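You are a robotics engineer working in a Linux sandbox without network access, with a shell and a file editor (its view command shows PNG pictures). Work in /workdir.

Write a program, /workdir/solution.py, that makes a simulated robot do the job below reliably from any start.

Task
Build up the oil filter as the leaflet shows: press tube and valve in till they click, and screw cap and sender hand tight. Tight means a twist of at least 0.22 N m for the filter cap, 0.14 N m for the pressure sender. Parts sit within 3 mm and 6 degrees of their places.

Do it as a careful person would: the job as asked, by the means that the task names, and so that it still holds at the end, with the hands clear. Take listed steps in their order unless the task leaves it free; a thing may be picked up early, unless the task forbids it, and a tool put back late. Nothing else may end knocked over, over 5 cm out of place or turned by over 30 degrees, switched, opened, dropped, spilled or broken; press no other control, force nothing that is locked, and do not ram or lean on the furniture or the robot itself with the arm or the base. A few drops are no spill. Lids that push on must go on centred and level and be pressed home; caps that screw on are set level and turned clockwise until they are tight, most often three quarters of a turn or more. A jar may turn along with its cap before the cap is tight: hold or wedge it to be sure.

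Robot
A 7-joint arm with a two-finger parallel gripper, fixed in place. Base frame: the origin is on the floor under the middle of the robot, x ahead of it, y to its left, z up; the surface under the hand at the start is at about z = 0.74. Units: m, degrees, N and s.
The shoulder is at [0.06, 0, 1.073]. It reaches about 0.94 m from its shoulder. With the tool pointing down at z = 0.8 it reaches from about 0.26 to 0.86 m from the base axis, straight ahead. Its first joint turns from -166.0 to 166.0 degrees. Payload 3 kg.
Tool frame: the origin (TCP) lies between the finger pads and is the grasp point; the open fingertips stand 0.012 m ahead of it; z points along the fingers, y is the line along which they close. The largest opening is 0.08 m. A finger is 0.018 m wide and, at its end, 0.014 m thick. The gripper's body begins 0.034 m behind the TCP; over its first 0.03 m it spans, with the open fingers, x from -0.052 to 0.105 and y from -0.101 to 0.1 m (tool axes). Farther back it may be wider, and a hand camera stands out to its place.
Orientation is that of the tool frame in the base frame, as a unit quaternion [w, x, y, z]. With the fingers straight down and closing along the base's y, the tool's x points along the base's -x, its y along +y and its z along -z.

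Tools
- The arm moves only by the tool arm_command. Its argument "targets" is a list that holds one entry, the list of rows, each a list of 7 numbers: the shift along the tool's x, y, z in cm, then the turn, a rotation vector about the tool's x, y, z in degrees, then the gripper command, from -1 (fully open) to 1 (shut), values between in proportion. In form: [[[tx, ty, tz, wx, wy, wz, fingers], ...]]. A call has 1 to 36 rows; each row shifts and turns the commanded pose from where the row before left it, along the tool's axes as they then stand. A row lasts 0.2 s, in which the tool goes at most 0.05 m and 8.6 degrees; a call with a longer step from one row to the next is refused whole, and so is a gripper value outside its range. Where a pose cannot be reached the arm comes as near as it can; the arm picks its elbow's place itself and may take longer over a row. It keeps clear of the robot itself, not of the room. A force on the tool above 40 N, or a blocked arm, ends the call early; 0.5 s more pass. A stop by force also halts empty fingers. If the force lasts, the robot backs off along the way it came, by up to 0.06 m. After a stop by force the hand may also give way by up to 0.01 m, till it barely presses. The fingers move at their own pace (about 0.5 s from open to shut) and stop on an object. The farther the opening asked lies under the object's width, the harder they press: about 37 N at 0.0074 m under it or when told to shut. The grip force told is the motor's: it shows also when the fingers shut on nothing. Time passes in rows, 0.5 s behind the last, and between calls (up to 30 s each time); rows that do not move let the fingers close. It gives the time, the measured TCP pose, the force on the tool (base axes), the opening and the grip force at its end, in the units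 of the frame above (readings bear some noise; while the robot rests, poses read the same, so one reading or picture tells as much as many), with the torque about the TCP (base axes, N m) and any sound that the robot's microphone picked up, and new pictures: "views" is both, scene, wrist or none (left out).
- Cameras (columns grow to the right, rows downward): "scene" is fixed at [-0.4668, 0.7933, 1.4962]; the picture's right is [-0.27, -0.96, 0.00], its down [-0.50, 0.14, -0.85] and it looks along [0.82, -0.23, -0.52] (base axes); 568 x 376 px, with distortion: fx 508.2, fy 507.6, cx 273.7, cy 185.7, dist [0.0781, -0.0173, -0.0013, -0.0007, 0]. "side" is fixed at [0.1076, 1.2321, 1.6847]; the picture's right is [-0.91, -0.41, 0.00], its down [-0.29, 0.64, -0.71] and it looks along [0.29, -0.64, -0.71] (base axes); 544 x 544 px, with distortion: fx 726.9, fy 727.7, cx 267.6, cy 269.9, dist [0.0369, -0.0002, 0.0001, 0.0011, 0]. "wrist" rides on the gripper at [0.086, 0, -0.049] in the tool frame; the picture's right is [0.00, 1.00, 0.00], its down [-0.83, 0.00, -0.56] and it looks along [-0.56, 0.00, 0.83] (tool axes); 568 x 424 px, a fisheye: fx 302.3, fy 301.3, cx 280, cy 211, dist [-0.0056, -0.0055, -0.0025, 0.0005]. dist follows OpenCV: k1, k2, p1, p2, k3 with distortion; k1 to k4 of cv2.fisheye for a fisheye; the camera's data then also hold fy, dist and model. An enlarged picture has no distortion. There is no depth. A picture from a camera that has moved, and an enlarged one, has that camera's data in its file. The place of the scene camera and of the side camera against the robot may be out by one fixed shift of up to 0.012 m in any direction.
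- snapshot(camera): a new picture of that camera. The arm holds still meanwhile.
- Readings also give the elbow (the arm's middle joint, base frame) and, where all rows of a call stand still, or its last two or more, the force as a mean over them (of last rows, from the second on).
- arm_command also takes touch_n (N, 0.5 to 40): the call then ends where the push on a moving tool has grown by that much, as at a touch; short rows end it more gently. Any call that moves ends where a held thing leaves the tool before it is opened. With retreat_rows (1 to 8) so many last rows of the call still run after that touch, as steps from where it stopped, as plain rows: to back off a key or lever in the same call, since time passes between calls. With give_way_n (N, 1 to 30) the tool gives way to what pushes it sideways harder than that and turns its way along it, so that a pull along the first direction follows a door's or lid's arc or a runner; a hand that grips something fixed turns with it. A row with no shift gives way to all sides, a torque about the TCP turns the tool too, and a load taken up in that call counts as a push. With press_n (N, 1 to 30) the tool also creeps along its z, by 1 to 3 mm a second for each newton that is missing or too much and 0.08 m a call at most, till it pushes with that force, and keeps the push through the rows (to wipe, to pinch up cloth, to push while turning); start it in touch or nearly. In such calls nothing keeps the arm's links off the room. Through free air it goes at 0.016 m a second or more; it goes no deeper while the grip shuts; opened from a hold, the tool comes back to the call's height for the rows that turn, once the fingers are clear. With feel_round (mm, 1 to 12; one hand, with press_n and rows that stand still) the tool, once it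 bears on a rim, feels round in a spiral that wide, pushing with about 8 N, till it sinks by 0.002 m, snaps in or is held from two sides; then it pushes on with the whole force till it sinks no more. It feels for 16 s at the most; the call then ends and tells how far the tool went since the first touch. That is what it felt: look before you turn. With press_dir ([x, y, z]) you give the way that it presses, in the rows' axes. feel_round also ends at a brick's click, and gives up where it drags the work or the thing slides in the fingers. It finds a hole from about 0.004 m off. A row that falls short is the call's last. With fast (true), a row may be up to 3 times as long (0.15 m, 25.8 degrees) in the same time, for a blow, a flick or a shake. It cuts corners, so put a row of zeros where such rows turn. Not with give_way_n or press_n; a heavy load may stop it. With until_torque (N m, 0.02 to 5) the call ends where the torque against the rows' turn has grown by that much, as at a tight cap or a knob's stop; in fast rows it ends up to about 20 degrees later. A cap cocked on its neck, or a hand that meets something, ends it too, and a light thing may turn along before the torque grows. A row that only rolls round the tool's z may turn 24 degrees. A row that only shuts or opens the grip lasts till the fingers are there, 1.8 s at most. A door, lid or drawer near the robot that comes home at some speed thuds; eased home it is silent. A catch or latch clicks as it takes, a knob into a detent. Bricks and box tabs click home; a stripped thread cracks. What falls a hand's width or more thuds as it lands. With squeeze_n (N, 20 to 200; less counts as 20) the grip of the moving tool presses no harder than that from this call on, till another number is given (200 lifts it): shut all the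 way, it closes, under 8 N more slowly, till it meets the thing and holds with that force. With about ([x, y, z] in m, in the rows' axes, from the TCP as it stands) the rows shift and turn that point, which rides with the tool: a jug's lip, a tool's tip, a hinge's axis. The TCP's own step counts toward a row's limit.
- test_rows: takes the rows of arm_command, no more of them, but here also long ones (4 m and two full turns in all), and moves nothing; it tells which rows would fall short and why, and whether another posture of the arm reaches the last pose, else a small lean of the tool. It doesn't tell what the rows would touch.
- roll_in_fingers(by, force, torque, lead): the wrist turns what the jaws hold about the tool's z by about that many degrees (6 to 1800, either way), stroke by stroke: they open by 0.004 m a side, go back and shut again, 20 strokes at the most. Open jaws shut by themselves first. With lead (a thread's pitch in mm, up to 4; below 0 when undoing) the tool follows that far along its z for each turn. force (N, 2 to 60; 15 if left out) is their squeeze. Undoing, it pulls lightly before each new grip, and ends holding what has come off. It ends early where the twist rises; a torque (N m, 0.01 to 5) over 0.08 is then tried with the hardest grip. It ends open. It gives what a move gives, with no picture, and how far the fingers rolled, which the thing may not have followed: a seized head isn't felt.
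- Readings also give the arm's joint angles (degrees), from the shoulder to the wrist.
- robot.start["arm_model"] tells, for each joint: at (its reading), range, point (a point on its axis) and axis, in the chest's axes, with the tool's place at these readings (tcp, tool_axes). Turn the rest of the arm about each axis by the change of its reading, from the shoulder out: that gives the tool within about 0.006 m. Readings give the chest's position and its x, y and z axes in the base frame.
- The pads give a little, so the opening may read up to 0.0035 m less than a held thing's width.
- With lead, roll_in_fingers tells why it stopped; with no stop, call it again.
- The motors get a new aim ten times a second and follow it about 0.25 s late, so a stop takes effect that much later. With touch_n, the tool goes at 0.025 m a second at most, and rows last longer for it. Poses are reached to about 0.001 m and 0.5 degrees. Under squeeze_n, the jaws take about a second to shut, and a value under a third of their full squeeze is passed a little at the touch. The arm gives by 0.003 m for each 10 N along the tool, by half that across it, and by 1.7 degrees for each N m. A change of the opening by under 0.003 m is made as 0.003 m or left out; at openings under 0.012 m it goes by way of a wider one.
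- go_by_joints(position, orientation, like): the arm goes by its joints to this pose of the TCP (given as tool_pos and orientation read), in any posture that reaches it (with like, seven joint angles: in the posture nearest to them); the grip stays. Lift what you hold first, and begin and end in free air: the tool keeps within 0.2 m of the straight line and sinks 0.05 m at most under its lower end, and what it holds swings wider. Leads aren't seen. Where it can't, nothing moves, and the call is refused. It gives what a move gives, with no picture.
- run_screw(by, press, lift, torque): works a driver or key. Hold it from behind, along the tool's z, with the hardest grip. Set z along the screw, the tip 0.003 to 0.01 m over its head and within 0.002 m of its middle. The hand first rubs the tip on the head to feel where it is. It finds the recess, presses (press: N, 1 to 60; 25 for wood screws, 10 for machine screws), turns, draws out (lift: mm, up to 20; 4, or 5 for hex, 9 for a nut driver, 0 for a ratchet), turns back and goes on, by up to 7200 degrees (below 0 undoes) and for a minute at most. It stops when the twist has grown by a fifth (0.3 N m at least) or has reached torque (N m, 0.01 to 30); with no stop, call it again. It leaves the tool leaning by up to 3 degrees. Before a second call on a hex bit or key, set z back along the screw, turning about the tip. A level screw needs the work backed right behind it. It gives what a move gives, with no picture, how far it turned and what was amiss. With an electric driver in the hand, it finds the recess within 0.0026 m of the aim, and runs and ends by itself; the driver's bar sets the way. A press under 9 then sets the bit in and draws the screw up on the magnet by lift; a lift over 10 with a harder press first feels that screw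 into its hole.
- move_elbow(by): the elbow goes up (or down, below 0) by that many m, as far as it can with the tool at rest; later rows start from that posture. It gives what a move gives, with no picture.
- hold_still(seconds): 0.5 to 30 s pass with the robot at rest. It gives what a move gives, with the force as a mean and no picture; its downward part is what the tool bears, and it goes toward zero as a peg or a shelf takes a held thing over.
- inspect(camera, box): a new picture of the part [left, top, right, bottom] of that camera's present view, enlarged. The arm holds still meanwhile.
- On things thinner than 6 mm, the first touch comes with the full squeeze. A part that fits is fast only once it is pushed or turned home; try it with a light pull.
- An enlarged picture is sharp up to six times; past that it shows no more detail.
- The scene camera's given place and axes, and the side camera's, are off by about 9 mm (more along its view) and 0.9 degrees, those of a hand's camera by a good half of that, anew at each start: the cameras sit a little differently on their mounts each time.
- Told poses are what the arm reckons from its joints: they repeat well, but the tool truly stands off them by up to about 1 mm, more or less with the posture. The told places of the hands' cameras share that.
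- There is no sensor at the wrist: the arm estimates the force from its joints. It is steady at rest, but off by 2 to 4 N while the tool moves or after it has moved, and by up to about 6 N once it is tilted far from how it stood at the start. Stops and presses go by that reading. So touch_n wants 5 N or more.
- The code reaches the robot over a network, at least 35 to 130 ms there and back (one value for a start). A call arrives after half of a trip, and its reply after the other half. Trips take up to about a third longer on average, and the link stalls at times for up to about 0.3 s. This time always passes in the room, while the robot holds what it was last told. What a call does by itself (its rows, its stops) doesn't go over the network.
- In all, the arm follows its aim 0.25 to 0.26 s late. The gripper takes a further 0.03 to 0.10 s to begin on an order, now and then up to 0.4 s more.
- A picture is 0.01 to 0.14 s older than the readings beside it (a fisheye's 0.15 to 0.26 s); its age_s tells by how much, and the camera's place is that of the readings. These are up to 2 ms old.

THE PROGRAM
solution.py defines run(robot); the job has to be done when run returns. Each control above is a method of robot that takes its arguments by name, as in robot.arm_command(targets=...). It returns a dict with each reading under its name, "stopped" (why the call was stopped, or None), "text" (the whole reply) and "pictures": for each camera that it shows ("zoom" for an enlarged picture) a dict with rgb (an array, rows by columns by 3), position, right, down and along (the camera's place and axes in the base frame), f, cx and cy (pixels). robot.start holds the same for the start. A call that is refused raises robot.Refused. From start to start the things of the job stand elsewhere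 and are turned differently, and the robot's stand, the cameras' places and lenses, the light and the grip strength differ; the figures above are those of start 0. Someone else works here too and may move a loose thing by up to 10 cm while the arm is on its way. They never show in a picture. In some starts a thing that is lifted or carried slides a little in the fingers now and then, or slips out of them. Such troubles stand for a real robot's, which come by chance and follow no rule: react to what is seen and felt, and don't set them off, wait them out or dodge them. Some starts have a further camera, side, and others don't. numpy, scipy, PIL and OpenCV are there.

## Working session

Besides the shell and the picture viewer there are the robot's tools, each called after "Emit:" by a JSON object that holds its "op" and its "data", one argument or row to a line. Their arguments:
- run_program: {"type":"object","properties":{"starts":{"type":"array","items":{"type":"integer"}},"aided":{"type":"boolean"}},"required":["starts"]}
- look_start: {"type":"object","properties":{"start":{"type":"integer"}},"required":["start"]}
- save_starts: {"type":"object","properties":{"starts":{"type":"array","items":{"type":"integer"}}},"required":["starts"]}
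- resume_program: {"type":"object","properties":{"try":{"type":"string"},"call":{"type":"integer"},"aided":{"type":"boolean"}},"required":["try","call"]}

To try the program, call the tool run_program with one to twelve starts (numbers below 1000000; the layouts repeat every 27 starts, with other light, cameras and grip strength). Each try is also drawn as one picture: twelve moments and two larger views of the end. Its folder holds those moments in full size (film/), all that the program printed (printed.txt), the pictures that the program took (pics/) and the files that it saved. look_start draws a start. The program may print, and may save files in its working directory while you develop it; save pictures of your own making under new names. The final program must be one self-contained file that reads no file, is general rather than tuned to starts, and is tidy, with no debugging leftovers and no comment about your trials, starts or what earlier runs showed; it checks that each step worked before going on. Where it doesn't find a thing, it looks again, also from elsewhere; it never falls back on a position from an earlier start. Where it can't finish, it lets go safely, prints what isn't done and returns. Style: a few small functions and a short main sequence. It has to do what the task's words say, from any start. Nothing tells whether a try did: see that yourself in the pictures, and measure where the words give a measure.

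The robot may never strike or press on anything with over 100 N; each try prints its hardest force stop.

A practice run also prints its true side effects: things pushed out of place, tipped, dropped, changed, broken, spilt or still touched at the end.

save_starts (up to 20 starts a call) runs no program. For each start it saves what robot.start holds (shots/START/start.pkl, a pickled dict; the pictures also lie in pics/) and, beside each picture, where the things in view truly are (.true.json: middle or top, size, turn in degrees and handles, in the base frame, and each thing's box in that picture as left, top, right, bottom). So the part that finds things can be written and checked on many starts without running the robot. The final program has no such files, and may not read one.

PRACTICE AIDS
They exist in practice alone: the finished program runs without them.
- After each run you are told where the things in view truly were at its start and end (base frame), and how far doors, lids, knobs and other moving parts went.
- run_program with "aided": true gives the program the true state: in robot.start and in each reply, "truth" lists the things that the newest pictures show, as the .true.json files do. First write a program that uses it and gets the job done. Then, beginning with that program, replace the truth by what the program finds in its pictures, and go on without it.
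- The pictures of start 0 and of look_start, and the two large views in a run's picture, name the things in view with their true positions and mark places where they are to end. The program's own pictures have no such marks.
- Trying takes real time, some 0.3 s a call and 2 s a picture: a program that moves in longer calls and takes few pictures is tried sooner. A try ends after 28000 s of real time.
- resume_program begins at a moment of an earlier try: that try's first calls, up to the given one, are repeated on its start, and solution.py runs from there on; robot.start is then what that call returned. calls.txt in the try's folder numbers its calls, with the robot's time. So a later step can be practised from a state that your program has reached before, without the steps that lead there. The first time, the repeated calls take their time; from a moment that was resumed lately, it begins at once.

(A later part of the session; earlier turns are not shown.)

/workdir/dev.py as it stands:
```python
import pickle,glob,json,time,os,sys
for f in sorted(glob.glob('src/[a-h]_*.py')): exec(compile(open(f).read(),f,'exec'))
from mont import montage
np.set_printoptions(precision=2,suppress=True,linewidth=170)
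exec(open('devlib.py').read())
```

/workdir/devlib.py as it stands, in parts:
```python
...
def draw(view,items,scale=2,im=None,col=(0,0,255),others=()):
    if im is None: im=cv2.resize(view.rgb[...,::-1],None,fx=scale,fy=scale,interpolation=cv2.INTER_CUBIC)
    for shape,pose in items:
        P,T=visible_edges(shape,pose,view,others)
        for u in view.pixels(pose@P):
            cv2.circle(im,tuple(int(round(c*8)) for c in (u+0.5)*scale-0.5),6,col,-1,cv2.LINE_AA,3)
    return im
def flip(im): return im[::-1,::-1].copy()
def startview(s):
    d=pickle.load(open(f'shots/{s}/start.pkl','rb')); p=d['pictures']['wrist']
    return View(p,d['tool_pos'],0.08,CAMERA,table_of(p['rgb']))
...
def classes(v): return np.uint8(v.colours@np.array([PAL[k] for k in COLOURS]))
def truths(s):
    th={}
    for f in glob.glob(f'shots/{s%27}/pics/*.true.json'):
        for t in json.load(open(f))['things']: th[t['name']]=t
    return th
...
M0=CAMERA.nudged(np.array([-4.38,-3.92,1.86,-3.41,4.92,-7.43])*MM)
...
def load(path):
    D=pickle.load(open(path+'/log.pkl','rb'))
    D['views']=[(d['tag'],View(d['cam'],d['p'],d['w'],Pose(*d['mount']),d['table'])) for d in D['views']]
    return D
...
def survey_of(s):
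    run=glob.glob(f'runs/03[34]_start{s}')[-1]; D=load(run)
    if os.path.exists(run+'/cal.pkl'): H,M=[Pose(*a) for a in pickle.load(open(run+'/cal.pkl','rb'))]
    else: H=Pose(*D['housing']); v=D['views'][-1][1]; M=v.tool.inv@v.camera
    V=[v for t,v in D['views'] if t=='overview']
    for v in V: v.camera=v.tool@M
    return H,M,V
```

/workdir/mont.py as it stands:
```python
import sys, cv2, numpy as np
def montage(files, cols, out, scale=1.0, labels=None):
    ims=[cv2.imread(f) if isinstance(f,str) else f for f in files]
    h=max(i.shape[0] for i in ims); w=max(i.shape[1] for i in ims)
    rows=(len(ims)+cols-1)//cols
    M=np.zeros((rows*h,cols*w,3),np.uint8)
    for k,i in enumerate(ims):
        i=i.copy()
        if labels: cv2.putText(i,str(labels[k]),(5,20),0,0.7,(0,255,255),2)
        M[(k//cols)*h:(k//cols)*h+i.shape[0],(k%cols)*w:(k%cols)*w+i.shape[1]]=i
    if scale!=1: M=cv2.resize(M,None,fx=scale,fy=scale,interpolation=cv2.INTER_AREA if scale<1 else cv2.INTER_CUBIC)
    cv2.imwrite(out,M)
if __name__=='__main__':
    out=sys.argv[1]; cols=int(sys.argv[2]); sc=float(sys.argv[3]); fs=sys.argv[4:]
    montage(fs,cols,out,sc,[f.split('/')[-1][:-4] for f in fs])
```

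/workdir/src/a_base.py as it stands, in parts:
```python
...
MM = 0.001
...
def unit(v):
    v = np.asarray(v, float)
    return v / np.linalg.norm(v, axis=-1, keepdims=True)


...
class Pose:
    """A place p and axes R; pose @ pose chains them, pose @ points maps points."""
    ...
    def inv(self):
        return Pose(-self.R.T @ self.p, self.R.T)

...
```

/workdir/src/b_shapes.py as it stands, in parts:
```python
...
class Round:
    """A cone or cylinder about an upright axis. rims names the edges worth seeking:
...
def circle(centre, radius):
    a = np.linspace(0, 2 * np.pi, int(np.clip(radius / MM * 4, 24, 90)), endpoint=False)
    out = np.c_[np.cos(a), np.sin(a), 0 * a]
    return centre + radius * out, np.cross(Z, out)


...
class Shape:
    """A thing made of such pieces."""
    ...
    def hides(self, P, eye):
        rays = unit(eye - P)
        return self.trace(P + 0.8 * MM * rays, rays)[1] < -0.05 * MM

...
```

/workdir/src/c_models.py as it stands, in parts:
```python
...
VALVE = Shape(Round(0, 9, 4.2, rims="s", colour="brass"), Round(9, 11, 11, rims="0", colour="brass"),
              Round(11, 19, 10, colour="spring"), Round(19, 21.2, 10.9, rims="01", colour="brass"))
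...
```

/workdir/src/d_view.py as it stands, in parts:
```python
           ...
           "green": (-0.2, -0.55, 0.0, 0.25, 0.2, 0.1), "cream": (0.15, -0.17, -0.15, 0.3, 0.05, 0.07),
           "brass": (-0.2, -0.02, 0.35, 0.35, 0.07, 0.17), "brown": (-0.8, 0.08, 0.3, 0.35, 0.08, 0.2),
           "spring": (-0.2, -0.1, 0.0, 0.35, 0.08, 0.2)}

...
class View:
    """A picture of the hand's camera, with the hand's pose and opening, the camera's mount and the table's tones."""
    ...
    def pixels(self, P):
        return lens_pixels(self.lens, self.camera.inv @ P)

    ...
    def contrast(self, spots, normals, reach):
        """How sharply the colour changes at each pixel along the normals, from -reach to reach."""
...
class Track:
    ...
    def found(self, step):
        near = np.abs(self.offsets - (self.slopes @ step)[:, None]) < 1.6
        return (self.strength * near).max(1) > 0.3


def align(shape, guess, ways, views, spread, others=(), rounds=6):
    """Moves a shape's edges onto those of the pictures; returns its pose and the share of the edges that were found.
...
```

```bash
cd /workdir && cat > p8.py <<'EOF'
exec(open('dev.py').read())
L=pickle.load(open('runs/007_start0/log.pkl','rb'))
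print([(i,d['tag'],d['cam']['rgb'].shape[:2]) for i,d in enumerate(L)])
ims=[]
for s in (19,12,6):
    H,M,V=survey_of(s); c=np.array(truths(s)['bypass valve']['centre'])
    for v in V:
        u=v.pixels(c).round().astype(int); sl=np.s_[u[1]-20:u[1]+20,u[0]-20:u[0]+20]
        ims+=[cv2.resize(flip(a[sl]),None,fx=6,fy=6,interpolation=cv2.INTER_NEAREST) for a in (v.rgb[...,::-1],classes(v))]
montage(ims,6,'v/a.png')
EOF
python p8.py
```

```text
[(0, 'board', (568, 568)), (1, 'board', (568, 568)), (2, 'board', (568, 568)), (3, 'board', (568, 568)), (4, 'valve', (568, 568)), (5, 'valve', (568, 568)), (6, 'valve', (568, 568)), (7, 'sender', (568, 568)), (8, 'sender', (568, 568)), (9, 'sender', (568, 568)), (10, 'cap', (568, 568)), (11, 'cap', (568, 568)), (12, 'cap', (568, 568)), (13, 'cap', (568, 568)), (14, 'element', (568, 568)), (15, 'element', (568, 568)), (16, 'element', (568, 568)), (17, 'tube', (568, 568)), (18, 'tube_grip', (568, 568)), (19, 'tube_held', (568, 568)), (20, 'tube_over', (568, 568)), (21, 'tube_in', (568, 568))]
```

View /workdir/v/a.png

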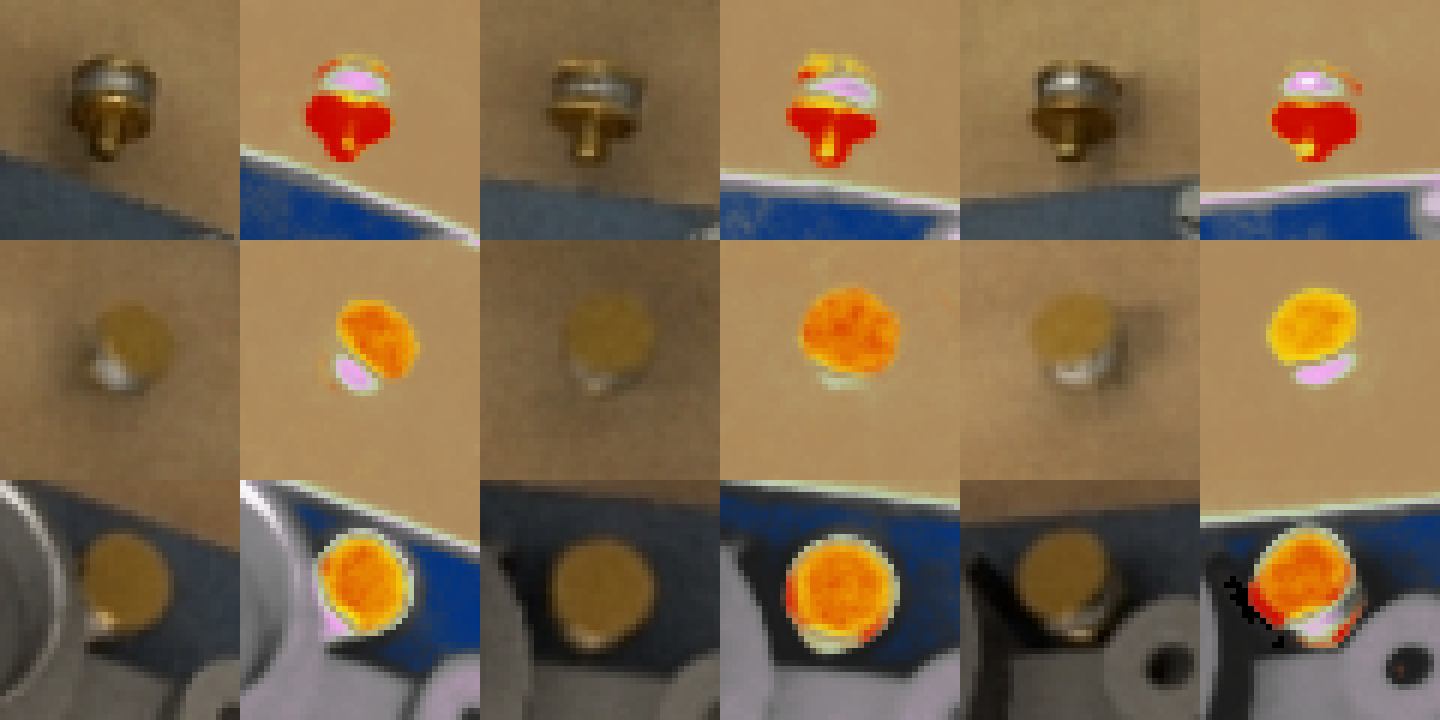

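```bash
cd /workdir && python - <<'EOF'
s=open('src/d_view.py').read()
s=s.replace('''           "brass": (-0.2, -0.02, 0.35, 0.35, 0.07, 0.17), "brown": (-0.8, 0.08, 0.3, 0.35, 0.08, 0.2),
           "spring": (-0.2, -0.1, 0.0, 0.35, 0.08, 0.2)}''','''           "amber": (-0.5, 0.02, 0.3, 0.45, 0.08, 0.18)}''')
open('src/d_view.py','w').write(s)
s=open('src/c_models.py').read()
s=s.replace('"brass"','"amber"').replace('"brown"','"amber"').replace('"spring"','"cream"')
open('src/c_models.py','w').write(s)
s=open('devlib.py').read()
s=s.replace("brass=","amber=")
s+='''
def oldlog(path):
    L=pickle.load(open(path+'/log.pkl','rb')); T=startview(0).table
    return [(d['tag'],View(d['cam'],d['p'],round(d['w'],3),M0,T)) for d in L]
FREE=np.diag([.005,.005,.003,.05,.05,.05])
'''
open('devlib.py','w').write(s)
EOF
cat > p9.py <<'EOF'
exec(open('dev.py').read())
L=oldlog('runs/007_start0'); V=[v for t,v in L if t=='valve']
p,sc=align(VALVE,Pose([0.365,0.392,0.74]),FREE[:3],V,0.002); print(p.p*1e3,sc)
ims=[]
for v in V:
    u=v.pixels(p@VALVE.middle).astype(int); sl=np.s_[2*u[1]-230:2*u[1]+230,2*u[0]-230:2*u[0]+230]
    ims.append(flip(draw(v,[])[sl]))
for v in V:
    u=v.pixels(p@VALVE.middle).astype(int); sl=np.s_[2*u[1]-230:2*u[1]+230,2*u[0]-230:2*u[0]+230]
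    ims.append(flip(draw(v,[(VALVE,p)])[sl]))
montage(ims,3,'v/a.png')
EOF
python p9.py
```

```text
[364.47 392.08 739.88] 0.5343511450381679
```

View /workdir/v/a.png

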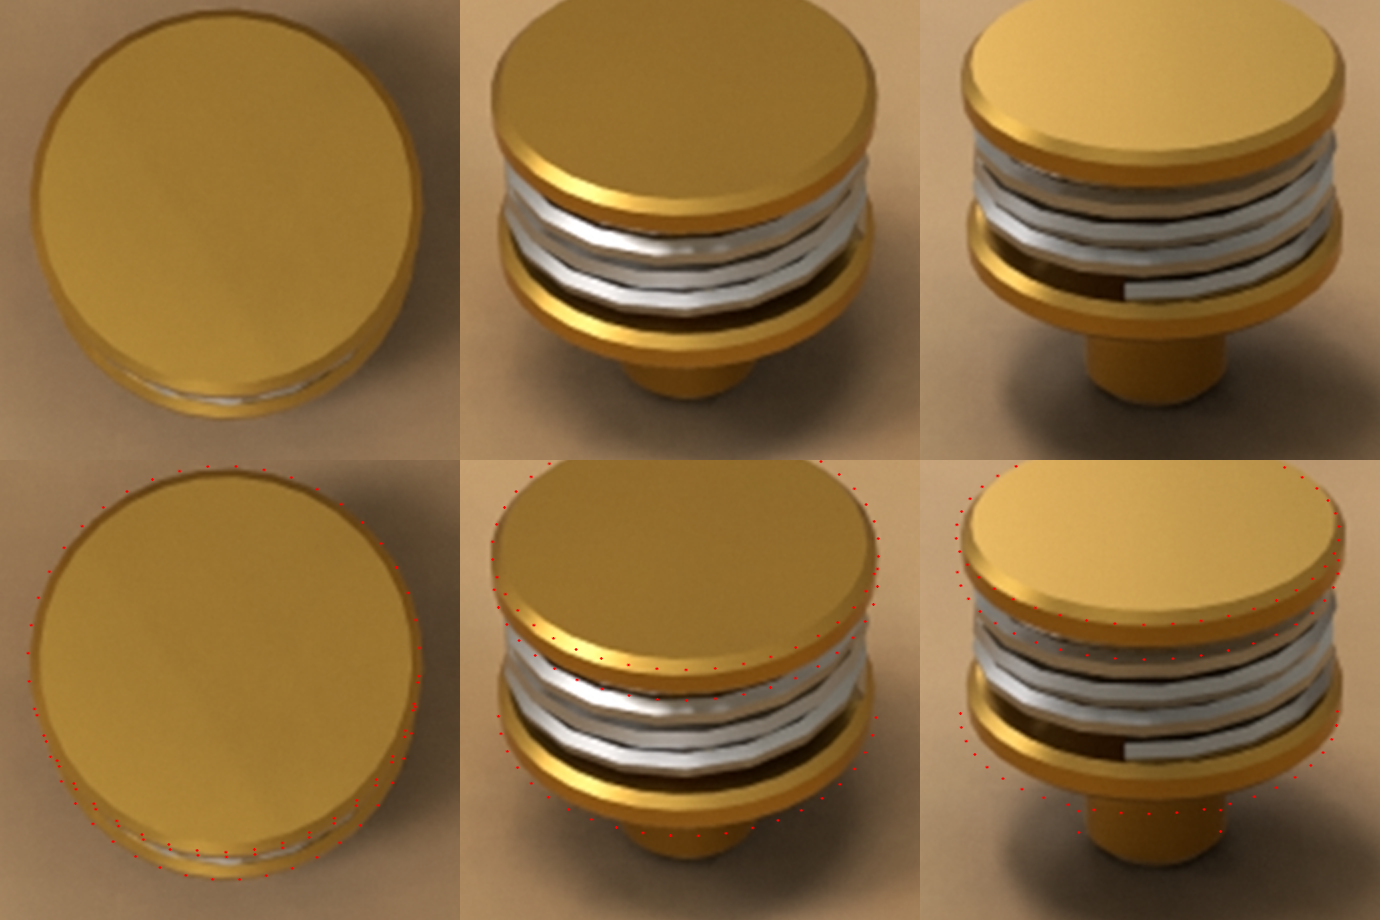

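```bash
cd /workdir && sed -i 's/near = np.abs(self.offsets - (self.slopes @ step)\[:, None\]) < 1.6$/near = np.abs(self.offsets - (self.slopes @ step)[:, None]) < 1.6 * self.sigma/' src/d_view.py && cat > p10.py <<'EOF'
exec(open('dev.py').read())
L=oldlog('runs/007_start0'); V=[v for t,v in L if t=='valve']
def rimscore(shape,pose,r,z,V):
    tot=[]
    for v in V:
        P,T=circle(z*MM*Z,r*MM); a=np.linspace(0,2*np.pi,120,endpoint=False); o=np.c_[np.cos(a),np.sin(a),0*a]; P=o*r*MM+z*MM*Z; T=np.cross(Z,o)
        keep=~shape.hides(P,pose.inv@v.camera.p); P,T=P[keep],T[keep]
        if not len(P): continue
        s=v.pixels(pose@P); n=unit(v.pixels(pose@(P+1e-4*T))-s)[:,::-1]*[1,-1]
        tot.append(np.sqrt(v.contrast(s,n,0)[:,0]))
    return np.concatenate(tot).mean()
def search(shape,pose,rs,zs,V):
    S=np.array([[rimscore(shape,pose,r,z,V) for r in rs] for z in zs])
    pk=(ndimage.maximum_filter(S,3)==S); i,j=np.nonzero(pk); o=np.argsort(-S[i,j])[:4]
    print([(round(float(rs[j[k]]),2),round(float(zs[i[k]]),2),round(float(S[i[k],j[k]]),2)) for k in o])
p=Pose([0.3645,0.3921,0.73955])
B=Shape(Round(0,10,3.8),Round(10.3,11.5,10.6),Round(11.5,19.7,9.8),Round(19.9,20.8,10.6))
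search(B,p,np.arange(9.6,11.5,.1),np.arange(18.5,22,.15),V)
search(B,p,np.arange(10.4,11.6,.1),np.arange(8.5,12.5,.15),V[1:])
search(B,p,np.arange(3,5,.1),np.arange(-1,2,.15),V[1:])
EOF
python p10.py
```

```text
Traceback (most recent call last):
  File "/workdir/p10.py", line 18, in <module>
    search(B,p,np.arange(9.6,11.5,.1),np.arange(18.5,22,.15),V)
    ~~~~~~^^^^^^^^^^^^^^^^^^^^^^^^^^^^^^^^^^^^^^^^^^^^^^^^^^^^^
  File "/workdir/p10.py", line 13, in search
    S=np.array([[rimscore(shape,pose,r,z,V) for r in rs] for z in zs])
                 ~~~~~~~~^^^^^^^^^^^^^^^^^^
  File "/workdir/p10.py", line 11, in rimscore
    return np.concatenate(tot).mean()
           ~~~~~~~~~~~~~~^^^^^
ValueError: need at least one array to concatenate
```

```bash
cd /workdir && sed -i 's/return np.concatenate(tot).mean()/return np.concatenate(tot).mean() if tot and sum(map(len,tot))>40 else 0/' p10.py && python p10.py
```

```text
[(10.0, 18.5, 0.42), (10.2, 18.65, 0.41), (10.9, 20.0, 0.35), (10.4, 19.4, 0.34)]
[(10.5, 12.25, 0.45), (11.0, 10.15, 0.32), (11.0, 11.35, 0.32), (10.4, 9.85, 0.3)]
[(3.4, 0.5, 0.33), (4.2, 1.4, 0.31), (3.0, -0.55, 0.23), (4.9, -0.55, 0.13)]
```

```bash
cd /workdir && python - <<'EOF'
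s=open('src/c_models.py').read()
a=s.index('VALVE ='); b=s.index('RING =')
s=s[:a]+'''VALVE = Shape(Round(0, 10, 4.1, rims="s", colour="amber"), Round(10, 11.5, 11, rims="0", colour="amber"),
              Round(11.5, 19.9, 10.3, colour="cream"), Round(19.9, 21, 10.9, rims="01", colour="amber"))
'''+s[b:]
open('src/c_models.py','w').write(s)
EOF
cat > p11.py <<'EOF'
exec(open('dev.py').read())
from scipy.optimize import least_squares
H,M,V=survey_of(12)
def tri(obs):
    r=least_squares(lambda x:np.concatenate([V[k].pixels(x)-(np.array([567,423])-uv) for k,uv in obs]),H.p+[0.1,0.1,0.02]); return H.inv@r.x*1e3,r.fun
print(tri([(0,(402,83)),(1,(223,32)),(2,(83,96))]))
print(tri([(0,(364,156)),(1,(218,131)),(2,(97,184))]))
print(tri([(1,(467,162)),(2,(338,150))]))
EOF
python p11.py
```

```text
(array([-49.04, 256.72, 135.31]), array([ 1.05, 12.86, -4.89, -7.77, -1.17, -3.86]))
(array([-75.84, 182.25,   7.57]), array([ 0.1 ,  1.88, -0.89, -0.45, -0.03, -1.43]))
(array([339.05, 135.81,   9.01]), array([ 0.76, -0.87, -0.37,  1.  ]))
```

```bash
cd /workdir && for r in 012 018 019 022 023 028; do echo "== $r"; awk '/^def run\(robot\)/{f=1} f' runs/${r}_start0/solution.py | cut -c1-220 | head -48; done
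```

```text
== 012
def run(robot):
    a=resumed(robot,0.08); say(a,'start')
    R=hand_axes(40)
    T=np.array([0.615,0.452,0.82])
    a.grip(0.03); a.line(Pose(T-0.022*Z,R),0.015); a.grip(0,20); say(a,'grip')
    a.shift(0.09*Z,0.01); keep('tube_held',a.look(a.pose.p-0.02*Z,0.05))
    a.line(Pose(H0.p+(0.034+0.052+0.03)*Z,R)); a.line(Pose(H0.p+(0.034+0.052+0.004)*Z,R),0.01); a.grip(0); say(a,'near')
    pressin(a)
    a.grip(0.03); say(a,'open'); a.shift(0.06*Z,0.01); say(a,'up'); a.grip(0.07); keep('tube_in',a.look(H0.p+0.07*Z,0.06)); need(truth(a,'centre tube')['centre'][2]<0.805)
    E=np.array([0.585,0.54,0.802])
    a.line(Pose(E+0.08*Z,R)); a.line(Pose(E-0.006*Z,R),0.015); say(a,'at el')
    a.grip(0,20); say(a,'grip'); 
    a.shift(0.12*Z,0.015); say(a,'lift'); keep('el_held',a.look(a.pose.p-0.025*Z,0.05))
    a.line(Pose(H0.p+(0.100+0.056+0.006)*Z,R)); say(a,'over'); keep('el_over',a.look(a.pose.p-0.045*Z,0.06))
    a.shift(-0.08*Z,0.004,touch_n=7); say(a,'touch')
    unload(a)
    a.grip(0.06); say(a,'open')
    a.shift(0.06*Z,0.01); say(a,'up'); keep('el_in',a.look(H0.p+0.07*Z,0.06)); need(truth(a,'filter element')['centre'][2]<0.81)
    Vv=np.array([0.365,0.392,0.7615])
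    a.line(Pose(Vv+0.12*Z,R)); a.grip(0.04); a.line(Pose(Vv+0.001*Z,R),0.015); say(a,'at valve'); keep('valve_at',a.look(a.pose.p,0.03))
    a.grip(0,20); say(a,'grip'); 
    a.shift(0.12*Z,0.015); say(a,'lift'); keep('valve_held',a.look(a.pose.p-0.01*Z,0.03))
    a.line(Pose(H0.p+(0.098+0.022+0.006)*Z,R)); a.grip(0); say(a,'over'); keep('valve_over',a.look(a.pose.p-0.02*Z,0.03))
    pressin(a)
    a.grip(0.04); say(a,'open')
    a.shift(0.03*Z,0.01); say(a,'up'); keep('valve_in',a.look(H0.p+0.1*Z,0.04)); truth(a,'bypass valve')
== 018
def run(robot):
    a=resumed(robot,0.008)
    for k in range(8):
        a.robot.hold_still(seconds=2); C,y=ring(a)
        if C[2]<0.84: break
    keep('open',a.look(H0.p+0.07*Z,0.07))
    a.shift(0.06*Z,0.015); keep('up',a.look(H0.p+0.05*Z,0.06)); ring(a)
== 019
def run(robot):
    a=resumed(robot,0.008)
    ax=unit([-0.08,-1,-0.01]); C=Pose([0.36912,0.72117,0.7731],frame(ax,Z))
    G=Pose(50*MM*Z+6*MM*X,hand_axes(0,-70))
    P=C@G
    a.shift(0.08*Z); a.grip(0.08)
    go(a,P.shifted(0.2*Z)); a.line(P.shifted(0.07*Z)); keep('pre',a.look(C@(0.05*Z),0.07))
    a.line(P,0.01,touch_n=8); say(a,'at')
    a.grip(0,20); say(a,'grip20'); keep('grip',a.look(C@(0.05*Z),0.07))
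    a.grip(0,200); say(a,'grip200')
    a.shift(0.2*Z); say(a,'lift'); truth(a,'filter cap'); Gr=C.inv@P
    v=keep('held',a.look()); v=keep('held',a.look(a.pose.p,0.07))
    h=fit_held(a,CAP,a.pose@G.inv,v)
    T=Pose(H0.p+np.array([0.0003,0,0.044]),turn(Z,300))@G
    go(a,T.shifted(0.13*Z)); say(a,'hover'); truth(a,'filter cap'); v=keep('hover',a.look(a.pose.p,0.07)); h=fit_held(a,CAP,a.pose@G.inv,v); keep('hover',a.look())
    a.line(T.shifted(0.075*Z),0.01); side(a,H0.p+0.11*Z,0.1,'scene')
    a.line(T.shifted(0.02*Z),0.01,touch_n=8); say(a,'down'); 
    a.line(T.shifted(-0.008*Z),0.002,touch_n=7); say(a,'touch'); truth(a,'filter cap'); side(a,H0.p+0.08*Z,0.1,'scene')
    unload(a)
    a.grip(0.08); say(a,'open'); truth(a,'filter cap')
    a.shift(0.15*Z,0.02); say(a,'up'); truth(a,'filter cap')
    go(a,viewpose(H0.p+0.09*Z,0.25,45,45)); keep('on',a.look(H0.p+0.085*Z,0.075))
== 022
def run(robot):
    a=resumed(robot,0.08)
    def st(tag): say(a,tag); print('      ',capz(a),'hand yaw',round(bearing(-a.pose.R[:,0]),1))
    st('start')
    a.grip(0,20); st('grip20'); a.grip(0,200); st('grip')
    a.send([np.r_[0,0,0,0,0,np.radians(15)]]*4,press_n=5,until_torque=0.3); st('fast')
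    a.send([np.r_[0,0,0,0,0,np.radians(2)]]*15,until_torque=0.3); st('slow')
    a.send([np.r_[0,0,0,0,0,np.radians(0.7)]]*20,until_torque=0.4); st('slower')
    a.grip(0.08); st('open')
    a.grip(0,20); st('grip20'); a.grip(0,200); st('grip')
    a.note(a.robot.roll_in_fingers(by=60,force=30,torque=0.5,lead=3)); st('roll')
    # knob
    a.grip(0.08); a.shift(0.03*Z); c=capz(a)
    a.line(Pose([*a.pose.p[:2],0.8313+0.0465-0.002],hand_axes(c[1]+240))); a.grip(0,20); a.grip(0,200); st('knob')
    for k in range(10):
        a.send([np.r_[0,0,0,0,0,np.radians(1.5)]]*2+[np.zeros(6)]*3); st('creep')
== 023
def run(robot):
    a=resumed(robot,0.08)
    a.shift(0.12*Z)
    ax=unit([-0.02,-0.99,-0.11]); S=Pose([0.63541,0.26357,0.75382],frame(ax,Z))
    G=Pose(35*MM*Z+5.5*MM*X,hand_axes(0,-80))
    P=S@G; a.grip(0.036)
    go(a,P.shifted(0.2*Z)); a.line(P.shifted(0.05*Z)); keep('pre',a.look(S@(0.025*Z),0.04))
    a.line(P,0.01,touch_n=8); say(a,'at')
    a.grip(0,20); say(a,'grip20'); keep('grip',a.look(S@(0.025*Z),0.04))
    a.grip(0,200); say(a,'grip200')
    a.shift(0.2*Z); say(a,'lift'); print(tr(a))
    v=keep('held',a.look(a.pose.p,0.04))
    h=fit_held(a,SENDER,a.pose@G.inv@Pose(R=turn(Z,30)),v)
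    B=H0@np.array([0.08,0,0.0337])+[0.0003,0,0]
    T=Pose(B,turn(Z,280))@G
    go(a,T.shifted(0.16*Z)); a.line(T.shifted(0.006*Z),0.02); say(a,'hover'); print(tr(a)); v=keep('hover',a.look(a.pose.p-0.015*Z,0.045)); h=fit_held(a,SENDER,a.pose@G.inv@Pose(R=turn(Z,30)),v)
    print('tip-boss',(h.p-B)*1e3,h.z); side(a,B+0.02*Z,0.06,'side')
    a.shift(-0.016*Z,0.002,touch_n=7); say(a,'touch'); print(tr(a)); side(a,B+0.02*Z,0.06,'side')
    a.send([np.zeros(6)]*5,press_n=6,press_dir=(a.pose.R.T@-Z).tolist()); say(a,'press'); print(tr(a))
    unload(a)
    a.grip(0.032); say(a,'open'); print(tr(a)); keep('open',a.look(a.pose.p-0.015*Z,0.045))
    a.shift(0.15*Z,0.02); say(a,'up'); print(tr(a))
    go(a,viewpose(B+0.02*Z,0.25,60,45)); keep('on',a.look(B+0.02*Z,0.05))
== 028
def run(robot):
    a=resumed(robot,0.032)
    B=H0@np.array([0.08,0,0.0319])+[0.0003,0,0]; hy=bearing(H0.R[:,0])
    k=0; G=Pose(41*MM*Z,hand_axes(0,-35))
    P=Pose(B,turn(Z,hy+55))@G
    def st(tag): print(k,tag,'dp',((a.pose.p-P.p)*1e3).round(1),'err',((a.pose.p-a.aim.p)*1e3).round(1),'F',a.force,'w',a.width,'hand',round(bearing(a.pose.R[:,1])-90,1),"Tz",a.torque[2],(a.stopped or '')[:60], 'heard' i
    go(a,P.shifted(0.12*Z)); st('over'); a.line(P,0.02); st('at')
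    for k in range(18):
        a.grip(0,200); st('shut')
        a.line(Pose(a.aim.p-0.00053*Z,turn(Z,-110)@a.aim.R),spin=8,rest=2,until_torque=0.4); st('turn')
        if a.stopped: break
        a.grip(0.032); st('open')
        a.line(P.shifted(-min(0.0074,0.00053*(k+1))*Z),spin=8); st('back')
        if k>11: truth(a,'pressure sender')
    truth(a,'pressure sender')
```

```bash
cd /workdir && cut -c1-200 runs/022_start0/printed.txt | sed 's/  */ /g' | head -50; for r in 031 032; do echo "== $r"; awk '/^def run\(robot\)/{f=1} f' runs/${r}_start0/solution.py | cut -c1-200 | head -30; cut -c1-150 runs/${r}_start0/printed.txt | sed 's/  */ /g' | head -44; done
```

```text
start keys ['stopped', 'text', 't', 'tool_pos', 'orientation', 'force', 'wrist_torque', 'width', 'grasp_force', 'joint angles', 'elbow', "joints allow a turn about the tool's z of", 'chest position', 
start t/g 259.3 0.0 p [0.4414 0.491 0.8507] F [ 1.2 1. -0.6] T [-0.11 0.01 -0.09] w 0.0799 | 
 ([0.442, 0.491, 0.831], -61.0, 0) hand yaw -130.5
grip20 t/g 261.2 18.6 p [0.4412 0.4906 0.8509] F [ 1.1 0.6 -0.3] T [-0.31 -0.26 -0.27] w 0.0667 | 
 ([0.442, 0.491, 0.831], -61.0, 0) hand yaw -130.5
grip t/g 262.4 36.3 p [0.4412 0.4906 0.8509] F [ 1.2 0.8 -0.3] T [-0.22 -0.06 -0.14] w 0.0664 | 
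 ([0.442, 0.491, 0.831], -61.0, 0) hand yaw -130.5
fast t/g 263.3 34.4 p [0.4417 0.4913 0.8508] F [ 3.7 4.2 -0.8] T [-0.16 0.31 0.02] w 0.0659 | stopped in row 2: the torque grew by the amount asked; the commanded p
 ([0.442, 0.491, 0.831], -54.0, 0) hand yaw -134.6
slow t/g 265.2 34.5 p [0.4417 0.4913 0.8508] F [1.6 0.7 1.5] T [-0.28 0.28 -0.27] w 0.0659 | stopped in row 7: the torque grew by the amount asked; the commanded p
 ([0.442, 0.491, 0.831], -63.0, 0) hand yaw -143.9
slower t/g 266.5 34.3 p [0.4417 0.4913 0.8508] F [1.2 1.8 0.7] T [-0.79 -0.41 -0.47] w 0.0659 | stopped in row 4: the torque grew by the amount asked; the commanded p
 ([0.442, 0.491, 0.831], -63.0, 0) hand yaw -144.0
open t/g 267.9 0.0 p [0.4417 0.4913 0.8507] F [1.6 0.5 0.7] T [-0.05 0.16 -0.08] w 0.0799 | 
 ([0.442, 0.491, 0.831], -63.0, 0) hand yaw -144.0
grip20 t/g 269.9 19.1 p [0.4417 0.4914 0.8508] F [ 1.7 -0.5 0.8] T [0.43 0.54 0.18] w 0.0659 | 
 ([0.442, 0.491, 0.831], -63.0, 0) hand yaw -144.0
grip t/g 271.2 36.4 p [0.4417 0.4914 0.8507] F [1.3 1.9 0.8] T [-0.83 -0.45 -0.44] w 0.0659 | 
 ([0.442, 0.491, 0.831], -63.0, 0) hand yaw -143.9
roll t/g 282.0 0.0 p [0.442 0.4916 0.851 ] F [0.9 0. 1.2] T [ 0.01 -0.01 -0.16] w 0.0799 | the twist at the wrist rose to the torque asked for fingers rolled: 0.0 strokes: 2
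 ([0.442, 0.491, 0.831], -64.0, 0) hand yaw -144.5
knob t/g 290.5 36.3 p [0.4414 0.4913 0.8762] F [ 2.8 -0.2 1. ] T [0.12 0.46 0.06] w 0.0267 | 
 ([0.442, 0.491, 0.831], -64.0, 0) hand yaw 176.1
creep t/g 292.1 36.5 p [0.4413 0.4913 0.8762] F [-1.1 -0.5 0.9] T [ 0.29 -0.14 0.87] w 0.0267 | 
 ([0.442, 0.491, 0.831], -64.0, 0) hand yaw 174.8
creep t/g 293.7 37.2 p [0.4418 0.4913 0.8762] F [ 2. -0.5 2.1] T [-0.36 0.37 0.79] w 0.0273 | 
 ([0.442, 0.491, 0.831], -64.0, 0) hand yaw 171.7
creep t/g 295.4 37.2 p [0.4416 0.4913 0.8762] F [1.1 0.6 0.4] T [ 0.25 -0.16 0.62] w 0.0281 | 
 ([0.442, 0.491, 0.831], -64.0, 0) hand yaw 168.5
creep t/g 297.0 36.9 p [0.4415 0.4914 0.8763] F [1.1 0.2 0.7] T [ 0.28 -0.15 0.57] w 0.0286 | 
 ([0.442, 0.491, 0.831], -64.0, 0) hand yaw 165.4
creep t/g 298.6 36.9 p [0.4415 0.4914 0.8763] F [1.3 0.3 0.6] T [ 0.19 -0.13 0.66] w 0.0292 | 
 ([0.442, 0.491, 0.831], -64.0, 0) hand yaw 162.5
creep t/g 300.2 36.8 p [0.4416 0.4914 0.8763] F [1.6 0.3 0.6] T [ 0.01 -0.05 0.48] w 0.0294 | 
 ([0.442, 0.491, 0.831], -65.0, 0) hand yaw 159.3
creep t/g 301.8 37.0 p [0.4415 0.4915 0.8763] F [0.2 0.2 0.5] T [ 0.12 -0.11 0.38] w 0.03 | 
 ([0.442, 0.491, 0.831], -65.0, 0) hand yaw 156.0
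creep t/g 303.4 36.6 p [0.4416 0.4915 0.8763] F [-1.7 0.3 0.5] T [ 0.15 -0.15 0.26] w 0.0302 | 
 ([0.442, 0.491, 0.831], -65.0, 0) hand yaw 153.0
creep t/g 305.1 37.0 p [0.4419 0.4913 0.8763] F [2.2 0.2 0.8] T [-0.36 0.36 0.25] w 0.0302 | 
 ([0.442, 0.491, 0.831], -65.0, 0) hand yaw 149.9
creep t/g 306.7 37.2 p [0.4417 0.4914 0.8763] F [ 1.3 -0.6 1. ] T [-0.39 0.32 0.3 ] w 0.0305 | 
 ([0.442, 0.491, 0.831], -65.0, 0) hand yaw 147.0
== 031
def run(robot):
    a=resumed(robot,0.0)
    B=H0@np.array([0.08,0,0.0319])+[0.0003,0,0]; hy=bearing(H0.R[:,0])
    k=0; G=Pose(41*MM*Z,hand_axes(0,-35))
    P=Pose(B-0.005*Z,turn(Z,hy+55))@G
    def st(tag): print(k,tag,'dp',((a.pose.p-P.p)*1e3).round(1),'F',a.force,'w',a.width,'hand',round(bearing(a.pose.R[:,1])-90,1),"T",a.torque,(a.stopped or '')[:60], 'heard' in a.text and a.text)
    a.grip(0.032); st('open'); a.line(P,spin=8); st('back'); a.grip(0); st('shut')
    for k in range(40):
        a.line(Pose(a.aim.p,turn(Z,-2)@a.aim.R),spin=1,rest=2); st('creep')
        if k%5==0: truth(a,'pressure sender')
        if a.stopped: break
    a.grip(0.032); st('open'); truth(a,'pressure sender')
start keys ['stopped', 'text', 't', 'tool_pos', 'orientation', 'force', 'wrist_torque', 'width', 'grasp_force', 'joint angles', 'elbow', 'chest positi
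0 open dp [-0.4 -0. 4.7] F [2.6 1.3 0.5] w 0.0319 hand -46.0 T [-0.02 0.18 0.18] False
0 back dp [-0.2 -0. 0. ] F [2.4 0.2 0.6] w 0.0319 hand 11.3 T [ 0. 0.22 -0.05] False
0 shut dp [-0.2 -0.2 -0.1] F [ 2.4 -0.4 1. ] w 0.0178 hand 10.9 T [0. 0.18 0.01] False
0 creep dp [-0.3 -0.2 -0.1] F [2.6 1.1 0.8] w 0.0178 hand 9.5 T [-0.01 0.21 0.27] False
 TRUTH {'name': 'pressure sender', 'centre': [0.499, 0.435, 0.79], 'size': [0.028, 0.024, 0.049], 'yaw': -169.0, 'tilt': 0, 'foot_top_z': [0.765, 0.
1 creep dp [-0.4 -0.3 -0.1] F [2. 1.9 0.4] w 0.0178 hand 7.2 T [0.02 0.25 0.15] False
2 creep dp [-0.6 -0.3 -0.1] F [ 2.9 1.3 -0.2] w 0.0178 hand 5.3 T [0.06 0.32 0.11] False
3 creep dp [-0.4 -0.2 -0.1] F [ 2. -1.6 0.1] w 0.0178 hand 3.4 T [0.02 0.37 0.22] False
4 creep dp [-0.4 -0.3 -0.1] F [ 2.5 1.5 -0.3] w 0.0178 hand 1.3 T [-0.08 0.23 0.33] False
5 creep dp [-0.4 -0.3 -0.1] F [2.4 1.1 0.9] w 0.0178 hand -0.7 T [-0.02 0.24 0.34] False
 TRUTH {'name': 'pressure sender', 'centre': [0.499, 0.435, 0.79], 'size': [0.028, 0.024, 0.049], 'yaw': -169.0, 'tilt': 0, 'foot_top_z': [0.765, 0.
6 creep dp [-0.6 -0.3 -0.1] F [2.7 1.6 1.3] w 0.0178 hand -2.6 T [0.01 0.17 0.28] False
7 creep dp [-0.5 -0.3 -0.1] F [2.3 0.6 1.5] w 0.0178 hand -4.2 T [0.04 0.11 0.25] False
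8 creep dp [-0.5 -0.2 -0.1] F [1.9 0.9 1.3] w 0.0178 hand -6.6 T [0.07 0.01 0.06] False
9 creep dp [-0.5 -0.2 -0.1] F [ 0.3 -2.9 1.8] w 0.0178 hand -8.5 T [0.04 0.04 0.13] False
10 creep dp [-0.5 -0.2 -0.1] F [ 1.5 -0.3 0.6] w 0.0178 hand -10.8 T [ 0.01 -0.02 0.06] False
 TRUTH {'name': 'pressure sender', 'centre': [0.499, 0.435, 0.79], 'size': [0.028, 0.024, 0.049], 'yaw': -169.0, 'tilt': 0, 'foot_top_z': [0.765, 0.
11 creep dp [-0.5 -0.2 -0.1] F [ 1.1 -3.4 0.1] w 0.0178 hand -12.8 T [-0.07 0.07 0.07] False
12 creep dp [-0.6 -0.2 -0.1] F [ 2.4 -0.7 -0.6] w 0.0178 hand -14.8 T [0.17 0.14 0.05] False
13 creep dp [-0.6 -0.2 -0.1] F [-0.5 -0.8 0. ] w 0.0178 hand -16.5 T [0.08 0.23 0.06] False
14 creep dp [-0.7 -0.2 0. ] F [ 0.9 0. -0.4] w 0.0178 hand -18.5 T [0.13 0.2 0.11] False
15 creep dp [-0.5 -0.3 0. ] F [ 2.7 -0.6 -0.9] w 0.0178 hand -20.6 T [0.19 0.3 0.14] False
 TRUTH {'name': 'pressure sender', 'centre': [0.499, 0.435, 0.79], 'size': [0.028, 0.024, 0.049], 'yaw': -169.0, 'tilt': 0, 'foot_top_z': [0.765, 0.
16 creep dp [-0.6 -0.2 0. ] F [ 3.1 -0.1 -0.7] w 0.0178 hand -22.5 T [0.13 0.21 0.26] False
17 creep dp [-0.7 -0.2 -0.1] F [ 0.1 0.8 -0.4] w 0.0178 hand -24.5 T [0.07 0.16 0.34] False
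18 creep dp [-0.5 -0.3 -0.1] F [ 2.7 0.9 -0.7] w 0.0181 hand -26.4 T [0.04 0.13 0.34] False
19 creep dp [-0.5 -0.2 -0.1] F [ 2.7 0.8 -0.8] w 0.0178 hand -28.9 T [0.01 0.22 0.12] False
20 creep dp [-0.5 -0.2 -0.1] F [ 3. 0.6 -1. ] w 0.0178 hand -30.6 T [0.12 0.26 0.21] False
 TRUTH {'name': 'pressure sender', 'centre': [0.499, 0.435, 0.79], 'size': [0.028, 0.024, 0.049], 'yaw': -169.0, 'tilt': 0, 'foot_top_z': [0.765, 0.
21 creep dp [-0.7 -0.2 -0.1] F [-0.6 0.9 -0.6] w 0.0178 hand -32.5 T [0.08 0.24 0.24] False
22 creep dp [-0.5 -0.3 -0.1] F [ 1.8 0.3 -0.9] w 0.0178 hand -34.7 T [0.04 0.17 0.25] False
23 creep dp [-0.3 -0.4 -0.1] F [ 2.3 -0.4 -0.6] w 0.0178 hand -36.8 T [0.14 0.2 0.21] False
24 creep dp [-0.1 -0.5 -0.1] F [ 1.1 -2.7 -1. ] w 0.0178 hand -38.8 T [0.21 0.12 0.09] False
25 creep dp [-0. -0.6 -0.2] F [ 2. -3.2 -0.4] w 0.0178 hand -40.7 T [0.24 0.17 0.16] False
 TRUTH {'name': 'pressure sender', 'centre': [0.499, 0.435, 0.79], 'size': [0.028, 0.024, 0.049], 'yaw': -169.0, 'tilt': 0, 'foot_top_z': [0.765, 0.
26 creep dp [-0.2 -0.4 -0.2] F [ 0.7 -4.2 -0.4] w 0.0178 hand -42.9 T [0.17 0.18 0.17] False
27 creep dp [-0.3 -0.3 -0.2] F [ 1.9 -3.3 -0.9] w 0.0178 hand -44.6 T [0.13 0.18 0.23] False
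28 creep dp [-0.4 -0.2 -0.2] F [ 3.5 -0.9 -1.2] w 0.0178 hand -46.4 T [0.11 0.3 0.33] False
29 creep dp [-0.4 -0.2 -0.2] F [ 3.8 0.7 -1.7] w 0.0178 hand -48.6 T [0.09 0.37 0.43] False
30 creep dp [-0.4 -0.2 -0.2] F [ 2.5 0.7 -1. ] w 0.0178 hand -50.4 T [0.16 0.27 0.38] False
 TRUTH {'name': 'pressure sender', 'centre': [0.499, 0.435, 0.79], 'size': [0.028, 0.024, 0.049], 'yaw': -169.0, 'tilt': 0, 'foot_top_z': [0.765, 0.
31 creep dp [-0.3 -0.3 -0.3] F [ 4.1 0.8 -1.3] w 0.0178 hand -52.7 T [0.13 0.24 0.35] False
32 creep dp [-0.4 -0.2 -0.3] F [ 3.9 0.8 -1.2] w 0.0178 hand -54.8 T [0.08 0.3 0.33] False
== 032
def run(robot):
    a=resumed(robot,0.0)
    B=H0@np.array([0.08,0,0.0245])+[0.0003,0,0]; hy=bearing(H0.R[:,0])
    k=0; G=Pose(41*MM*Z,hand_axes(0,-35))
    P=Pose(B+0.002*Z,turn(Z,hy+55))@G
    def st(tag): print(k,tag,'dp',((a.pose.p-P.p)*1e3).round(1),'F',a.force,'w',a.width,'hand',round(bearing(a.pose.R[:,1])-90,1),"Tz",a.torque[2],(a.stopped or '')[:60], 'heard' in a.text and a.text 
    a.grip(0.04); st('open'); a.line(P,spin=8); st('back')
    T=[]
    for k in range(40):
        a.line(Pose(a.aim.p,turn(Z,-2)@a.aim.R),spin=1,rest=2); T.append(a.torque[2])
    print('baseline',np.array(T),np.mean(T),np.std(T))
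    P=Pose(B,turn(Z,hy+45))@Pose(27*MM*Z,hand_axes(0,-35))
    a.line(P.shifted(0.014*Z)); a.line(P,0.003); st('hex'); a.grip(0); st('shut'); truth(a,'pressure sender')
    for k in range(35):
        a.line(Pose(a.aim.p,turn(Z,-2)@a.aim.R),spin=1,rest=2); st('creep')
        if k%5==0: truth(a,'pressure sender')
        if a.stopped: break
    a.grip(0.04); st('open'); truth(a,'pressure sender')
start keys ['stopped', 'text', 't', 'tool_pos', 'orientation', 'force', 'wrist_torque', 'width', 'grasp_force', 'joint angles', 'elbow', 'chest positi
0 open dp [-0.4 -0. 5.1] F [2.6 1.3 0.5] w 0.0397 hand -46.0 Tz 0.18 
0 back dp [-0. 0.1 -0.2] F [2.5 0.1 0.8] w 0.0397 hand 11.1 Tz -0.07 
baseline [-0.09 -0.04 -0.01 -0.08 -0.03 0.07 0.04 -0.03 -0.06 -0.13 -0.09 -0.15 -0.06 -0.04 0.08 0.09 0.11 0.2 0.19 0.09 -0.03 0.14 0.1 0
 -0.01 0.05 0.14 0.08 0.12 0.06 0.03 0. 0.04 0.08 0.02 -0.06] 0.021500000000000002 0.08187032429397113
39 hex dp [0.3 0.2 0. ] F [2.1 0.4 0.5] w 0.0397 hand 1.1 Tz -0.07 
39 shut dp [ 0.2 -0.1 0. ] F [ 2.1 -1.1 0.7] w 0.0246 hand 1.2 Tz 0.07 
 TRUTH {'name': 'pressure sender', 'centre': [0.499, 0.435, 0.79], 'size': [0.028, 0.024, 0.049], 'yaw': -169.0, 'tilt': 0, 'foot_top_z': [0.765, 0.
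0 creep dp [ 0.2 -0.1 0. ] F [4.7 1.2 0.4] w 0.0248 hand -0.3 Tz 0.37 
 TRUTH {'name': 'pressure sender', 'centre': [0.499, 0.435, 0.79], 'size': [0.028, 0.024, 0.049], 'yaw': -169.0, 'tilt': 0, 'foot_top_z': [0.765, 0.
1 creep dp [-0.2 -0.1 0. ] F [1.9 2.3 0.8] w 0.0251 hand -1.8 Tz 0.57 
2 creep dp [-0.6 -0.2 -0. ] F [1.6 2.5 0.2] w 0.0254 hand -4.1 Tz 0.55 
3 creep dp [-0.9 -0.2 0. ] F [-1.6 -0.3 0.9] w 0.0257 hand -6.0 Tz 0.66 
4 creep dp [-0.6 -0.2 0.1] F [-0.8 1.9 0.8] w 0.0259 hand -8.3 Tz 0.45 
5 creep dp [-0.3 -0.3 0.1] F [ 2.3 1.8 -0.4] w 0.0259 hand -10.2 Tz 0.46 
 TRUTH {'name': 'pressure sender', 'centre': [0.499, 0.435, 0.79], 'size': [0.028, 0.024, 0.049], 'yaw': -169.0, 'tilt': 0, 'foot_top_z': [0.765, 0.
6 creep dp [-0.1 -0.3 0.1] F [2.8 1.9 0.1] w 0.0262 hand -12.1 Tz 0.46 
7 creep dp [-0.1 -0.3 0.2] F [2.3 0.9 0. ] w 0.0262 hand -14.3 Tz 0.48 
8 creep dp [ 0.4 -0.4 0.3] F [5. 2. 0.6] w 0.0265 hand -16.4 Tz 0.46 
9 creep dp [ 0.7 -0.5 0.3] F [ 5. 1.9 -0.1] w 0.0265 hand -18.4 Tz 0.46 
10 creep dp [ 1.1 -0.9 0.4] F [ 3.2 -2.3 -0.4] w 0.0262 hand -20.6 Tz 0.32 
 TRUTH {'name': 'pressure sender', 'centre': [0.499, 0.435, 0.79], 'size': [0.028, 0.024, 0.049], 'yaw': -169.0, 'tilt': 0, 'foot_top_z': [0.765, 0.
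11 creep dp [ 1.5 -1.1 0.4] F [ 5.3 -3.3 2. ] w 0.0262 hand -22.9 Tz 0.25 
12 creep dp [ 1.5 -1.2 0.6] F [ 5.8 -3.3 1.6] w 0.0262 hand -24.6 Tz 0.2 
13 creep dp [ 1.9 -1.4 0.7] F [ 7.5 -3.2 2.3] w 0.0259 hand -27.0 Tz 0.23 
14 creep dp [ 2.4 -1.7 0.5] F [ 7.5 -3.5 2.1] w 0.0259 hand -29.0 Tz 0.2 
15 creep dp [ 2.5 -2.1 0.7] F [ 7.4 -3.1 2.1] w 0.0254 hand -31.2 Tz 0.04 
 TRUTH {'name': 'pressure sender', 'centre': [0.499, 0.435, 0.79], 'size': [0.028, 0.024, 0.049], 'yaw': -169.0, 'tilt': 0, 'foot_top_z': [0.765, 0.
16 creep dp [ 2.7 -2.2 0.7] F [ 5.5 -6. 3.2] w 0.0251 hand -33.0 Tz 0.03 
17 creep dp [ 2.8 -2.5 0.9] F [ 7.6 -4.7 2.9] w 0.0248 hand -35.3 Tz 0.06 
18 creep dp [ 2.8 -2.7 1. ] F [ 7.6 -4.7 1.9] w 0.0246 hand -37.3 Tz -0.06 
19 creep dp [ 2.9 -2.9 1.2] F [ 8.4 -4.3 1. ] w 0.024 hand -39.6 Tz -0.02 
20 creep dp [ 2.9 -3.5 1.6] F [ 7.6 -5.9 1.5] w 0.0238 hand -41.3 Tz -0.05 
 TRUTH {'name': 'pressure sender', 'centre': [0.498, 0.435, 0.79], 'size': [0.028, 0.024, 0.049], 'yaw': -169.0, 'tilt': 0, 'foot_top_z': [0.765, 0.
21 creep dp [ 3.1 -3.7 1.7] F [ 5.6 -8.8 5.5] w 0.0238 hand -43.3 Tz -0.08 
22 creep dp [ 2.7 -4. 1.7] F [ 4.9 -8.2 4.8] w 0.0232 hand -45.7 Tz -0.09 
23 creep dp [ 2.5 -3.8 1.6] F [ 5.5 -8. 4.4] w 0.0232 hand -47.3 Tz 0.19 
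24 creep dp [ 2.5 -3.6 1.7] F [ 2.9 -8.7 5. ] w 0.0232 hand -48.9 Tz 0.37 
25 creep dp [ 2.3 -3.4 1.7] F [ 4.7 -7.7 5.3] w 0.0232 hand -50.4 Tz 0.58 
 TRUTH {'name': 'pressure sender', 'centre': [0.499, 0.435, 0.79], 'size': [0.028, 0.024, 0.049], 'yaw': -169.0, 'tilt': 0, 'foot_top_z': [0.765, 0.
26 creep dp [ 2.1 -3.2 1.6] F [ 4.9 -7.1 5.8] w 0.0232 hand -52.1 Tz 0.72 
27 creep dp [ 1.8 -2.7 1.6] F [ 3.6 -6.8 4.7] w 0.0238 hand -53.8 Tz 0.84 
28 creep dp [ 1.4 -2.3 1.6] F [ 4.5 -4.2 5.5] w 0.024 hand -56.3 Tz 0.79 
29 creep dp [ 0.9 -2.2 1.5] F [ 4.8 -4.6 3.1] w 0.0243 hand -58.3 Tz 0.75 
```

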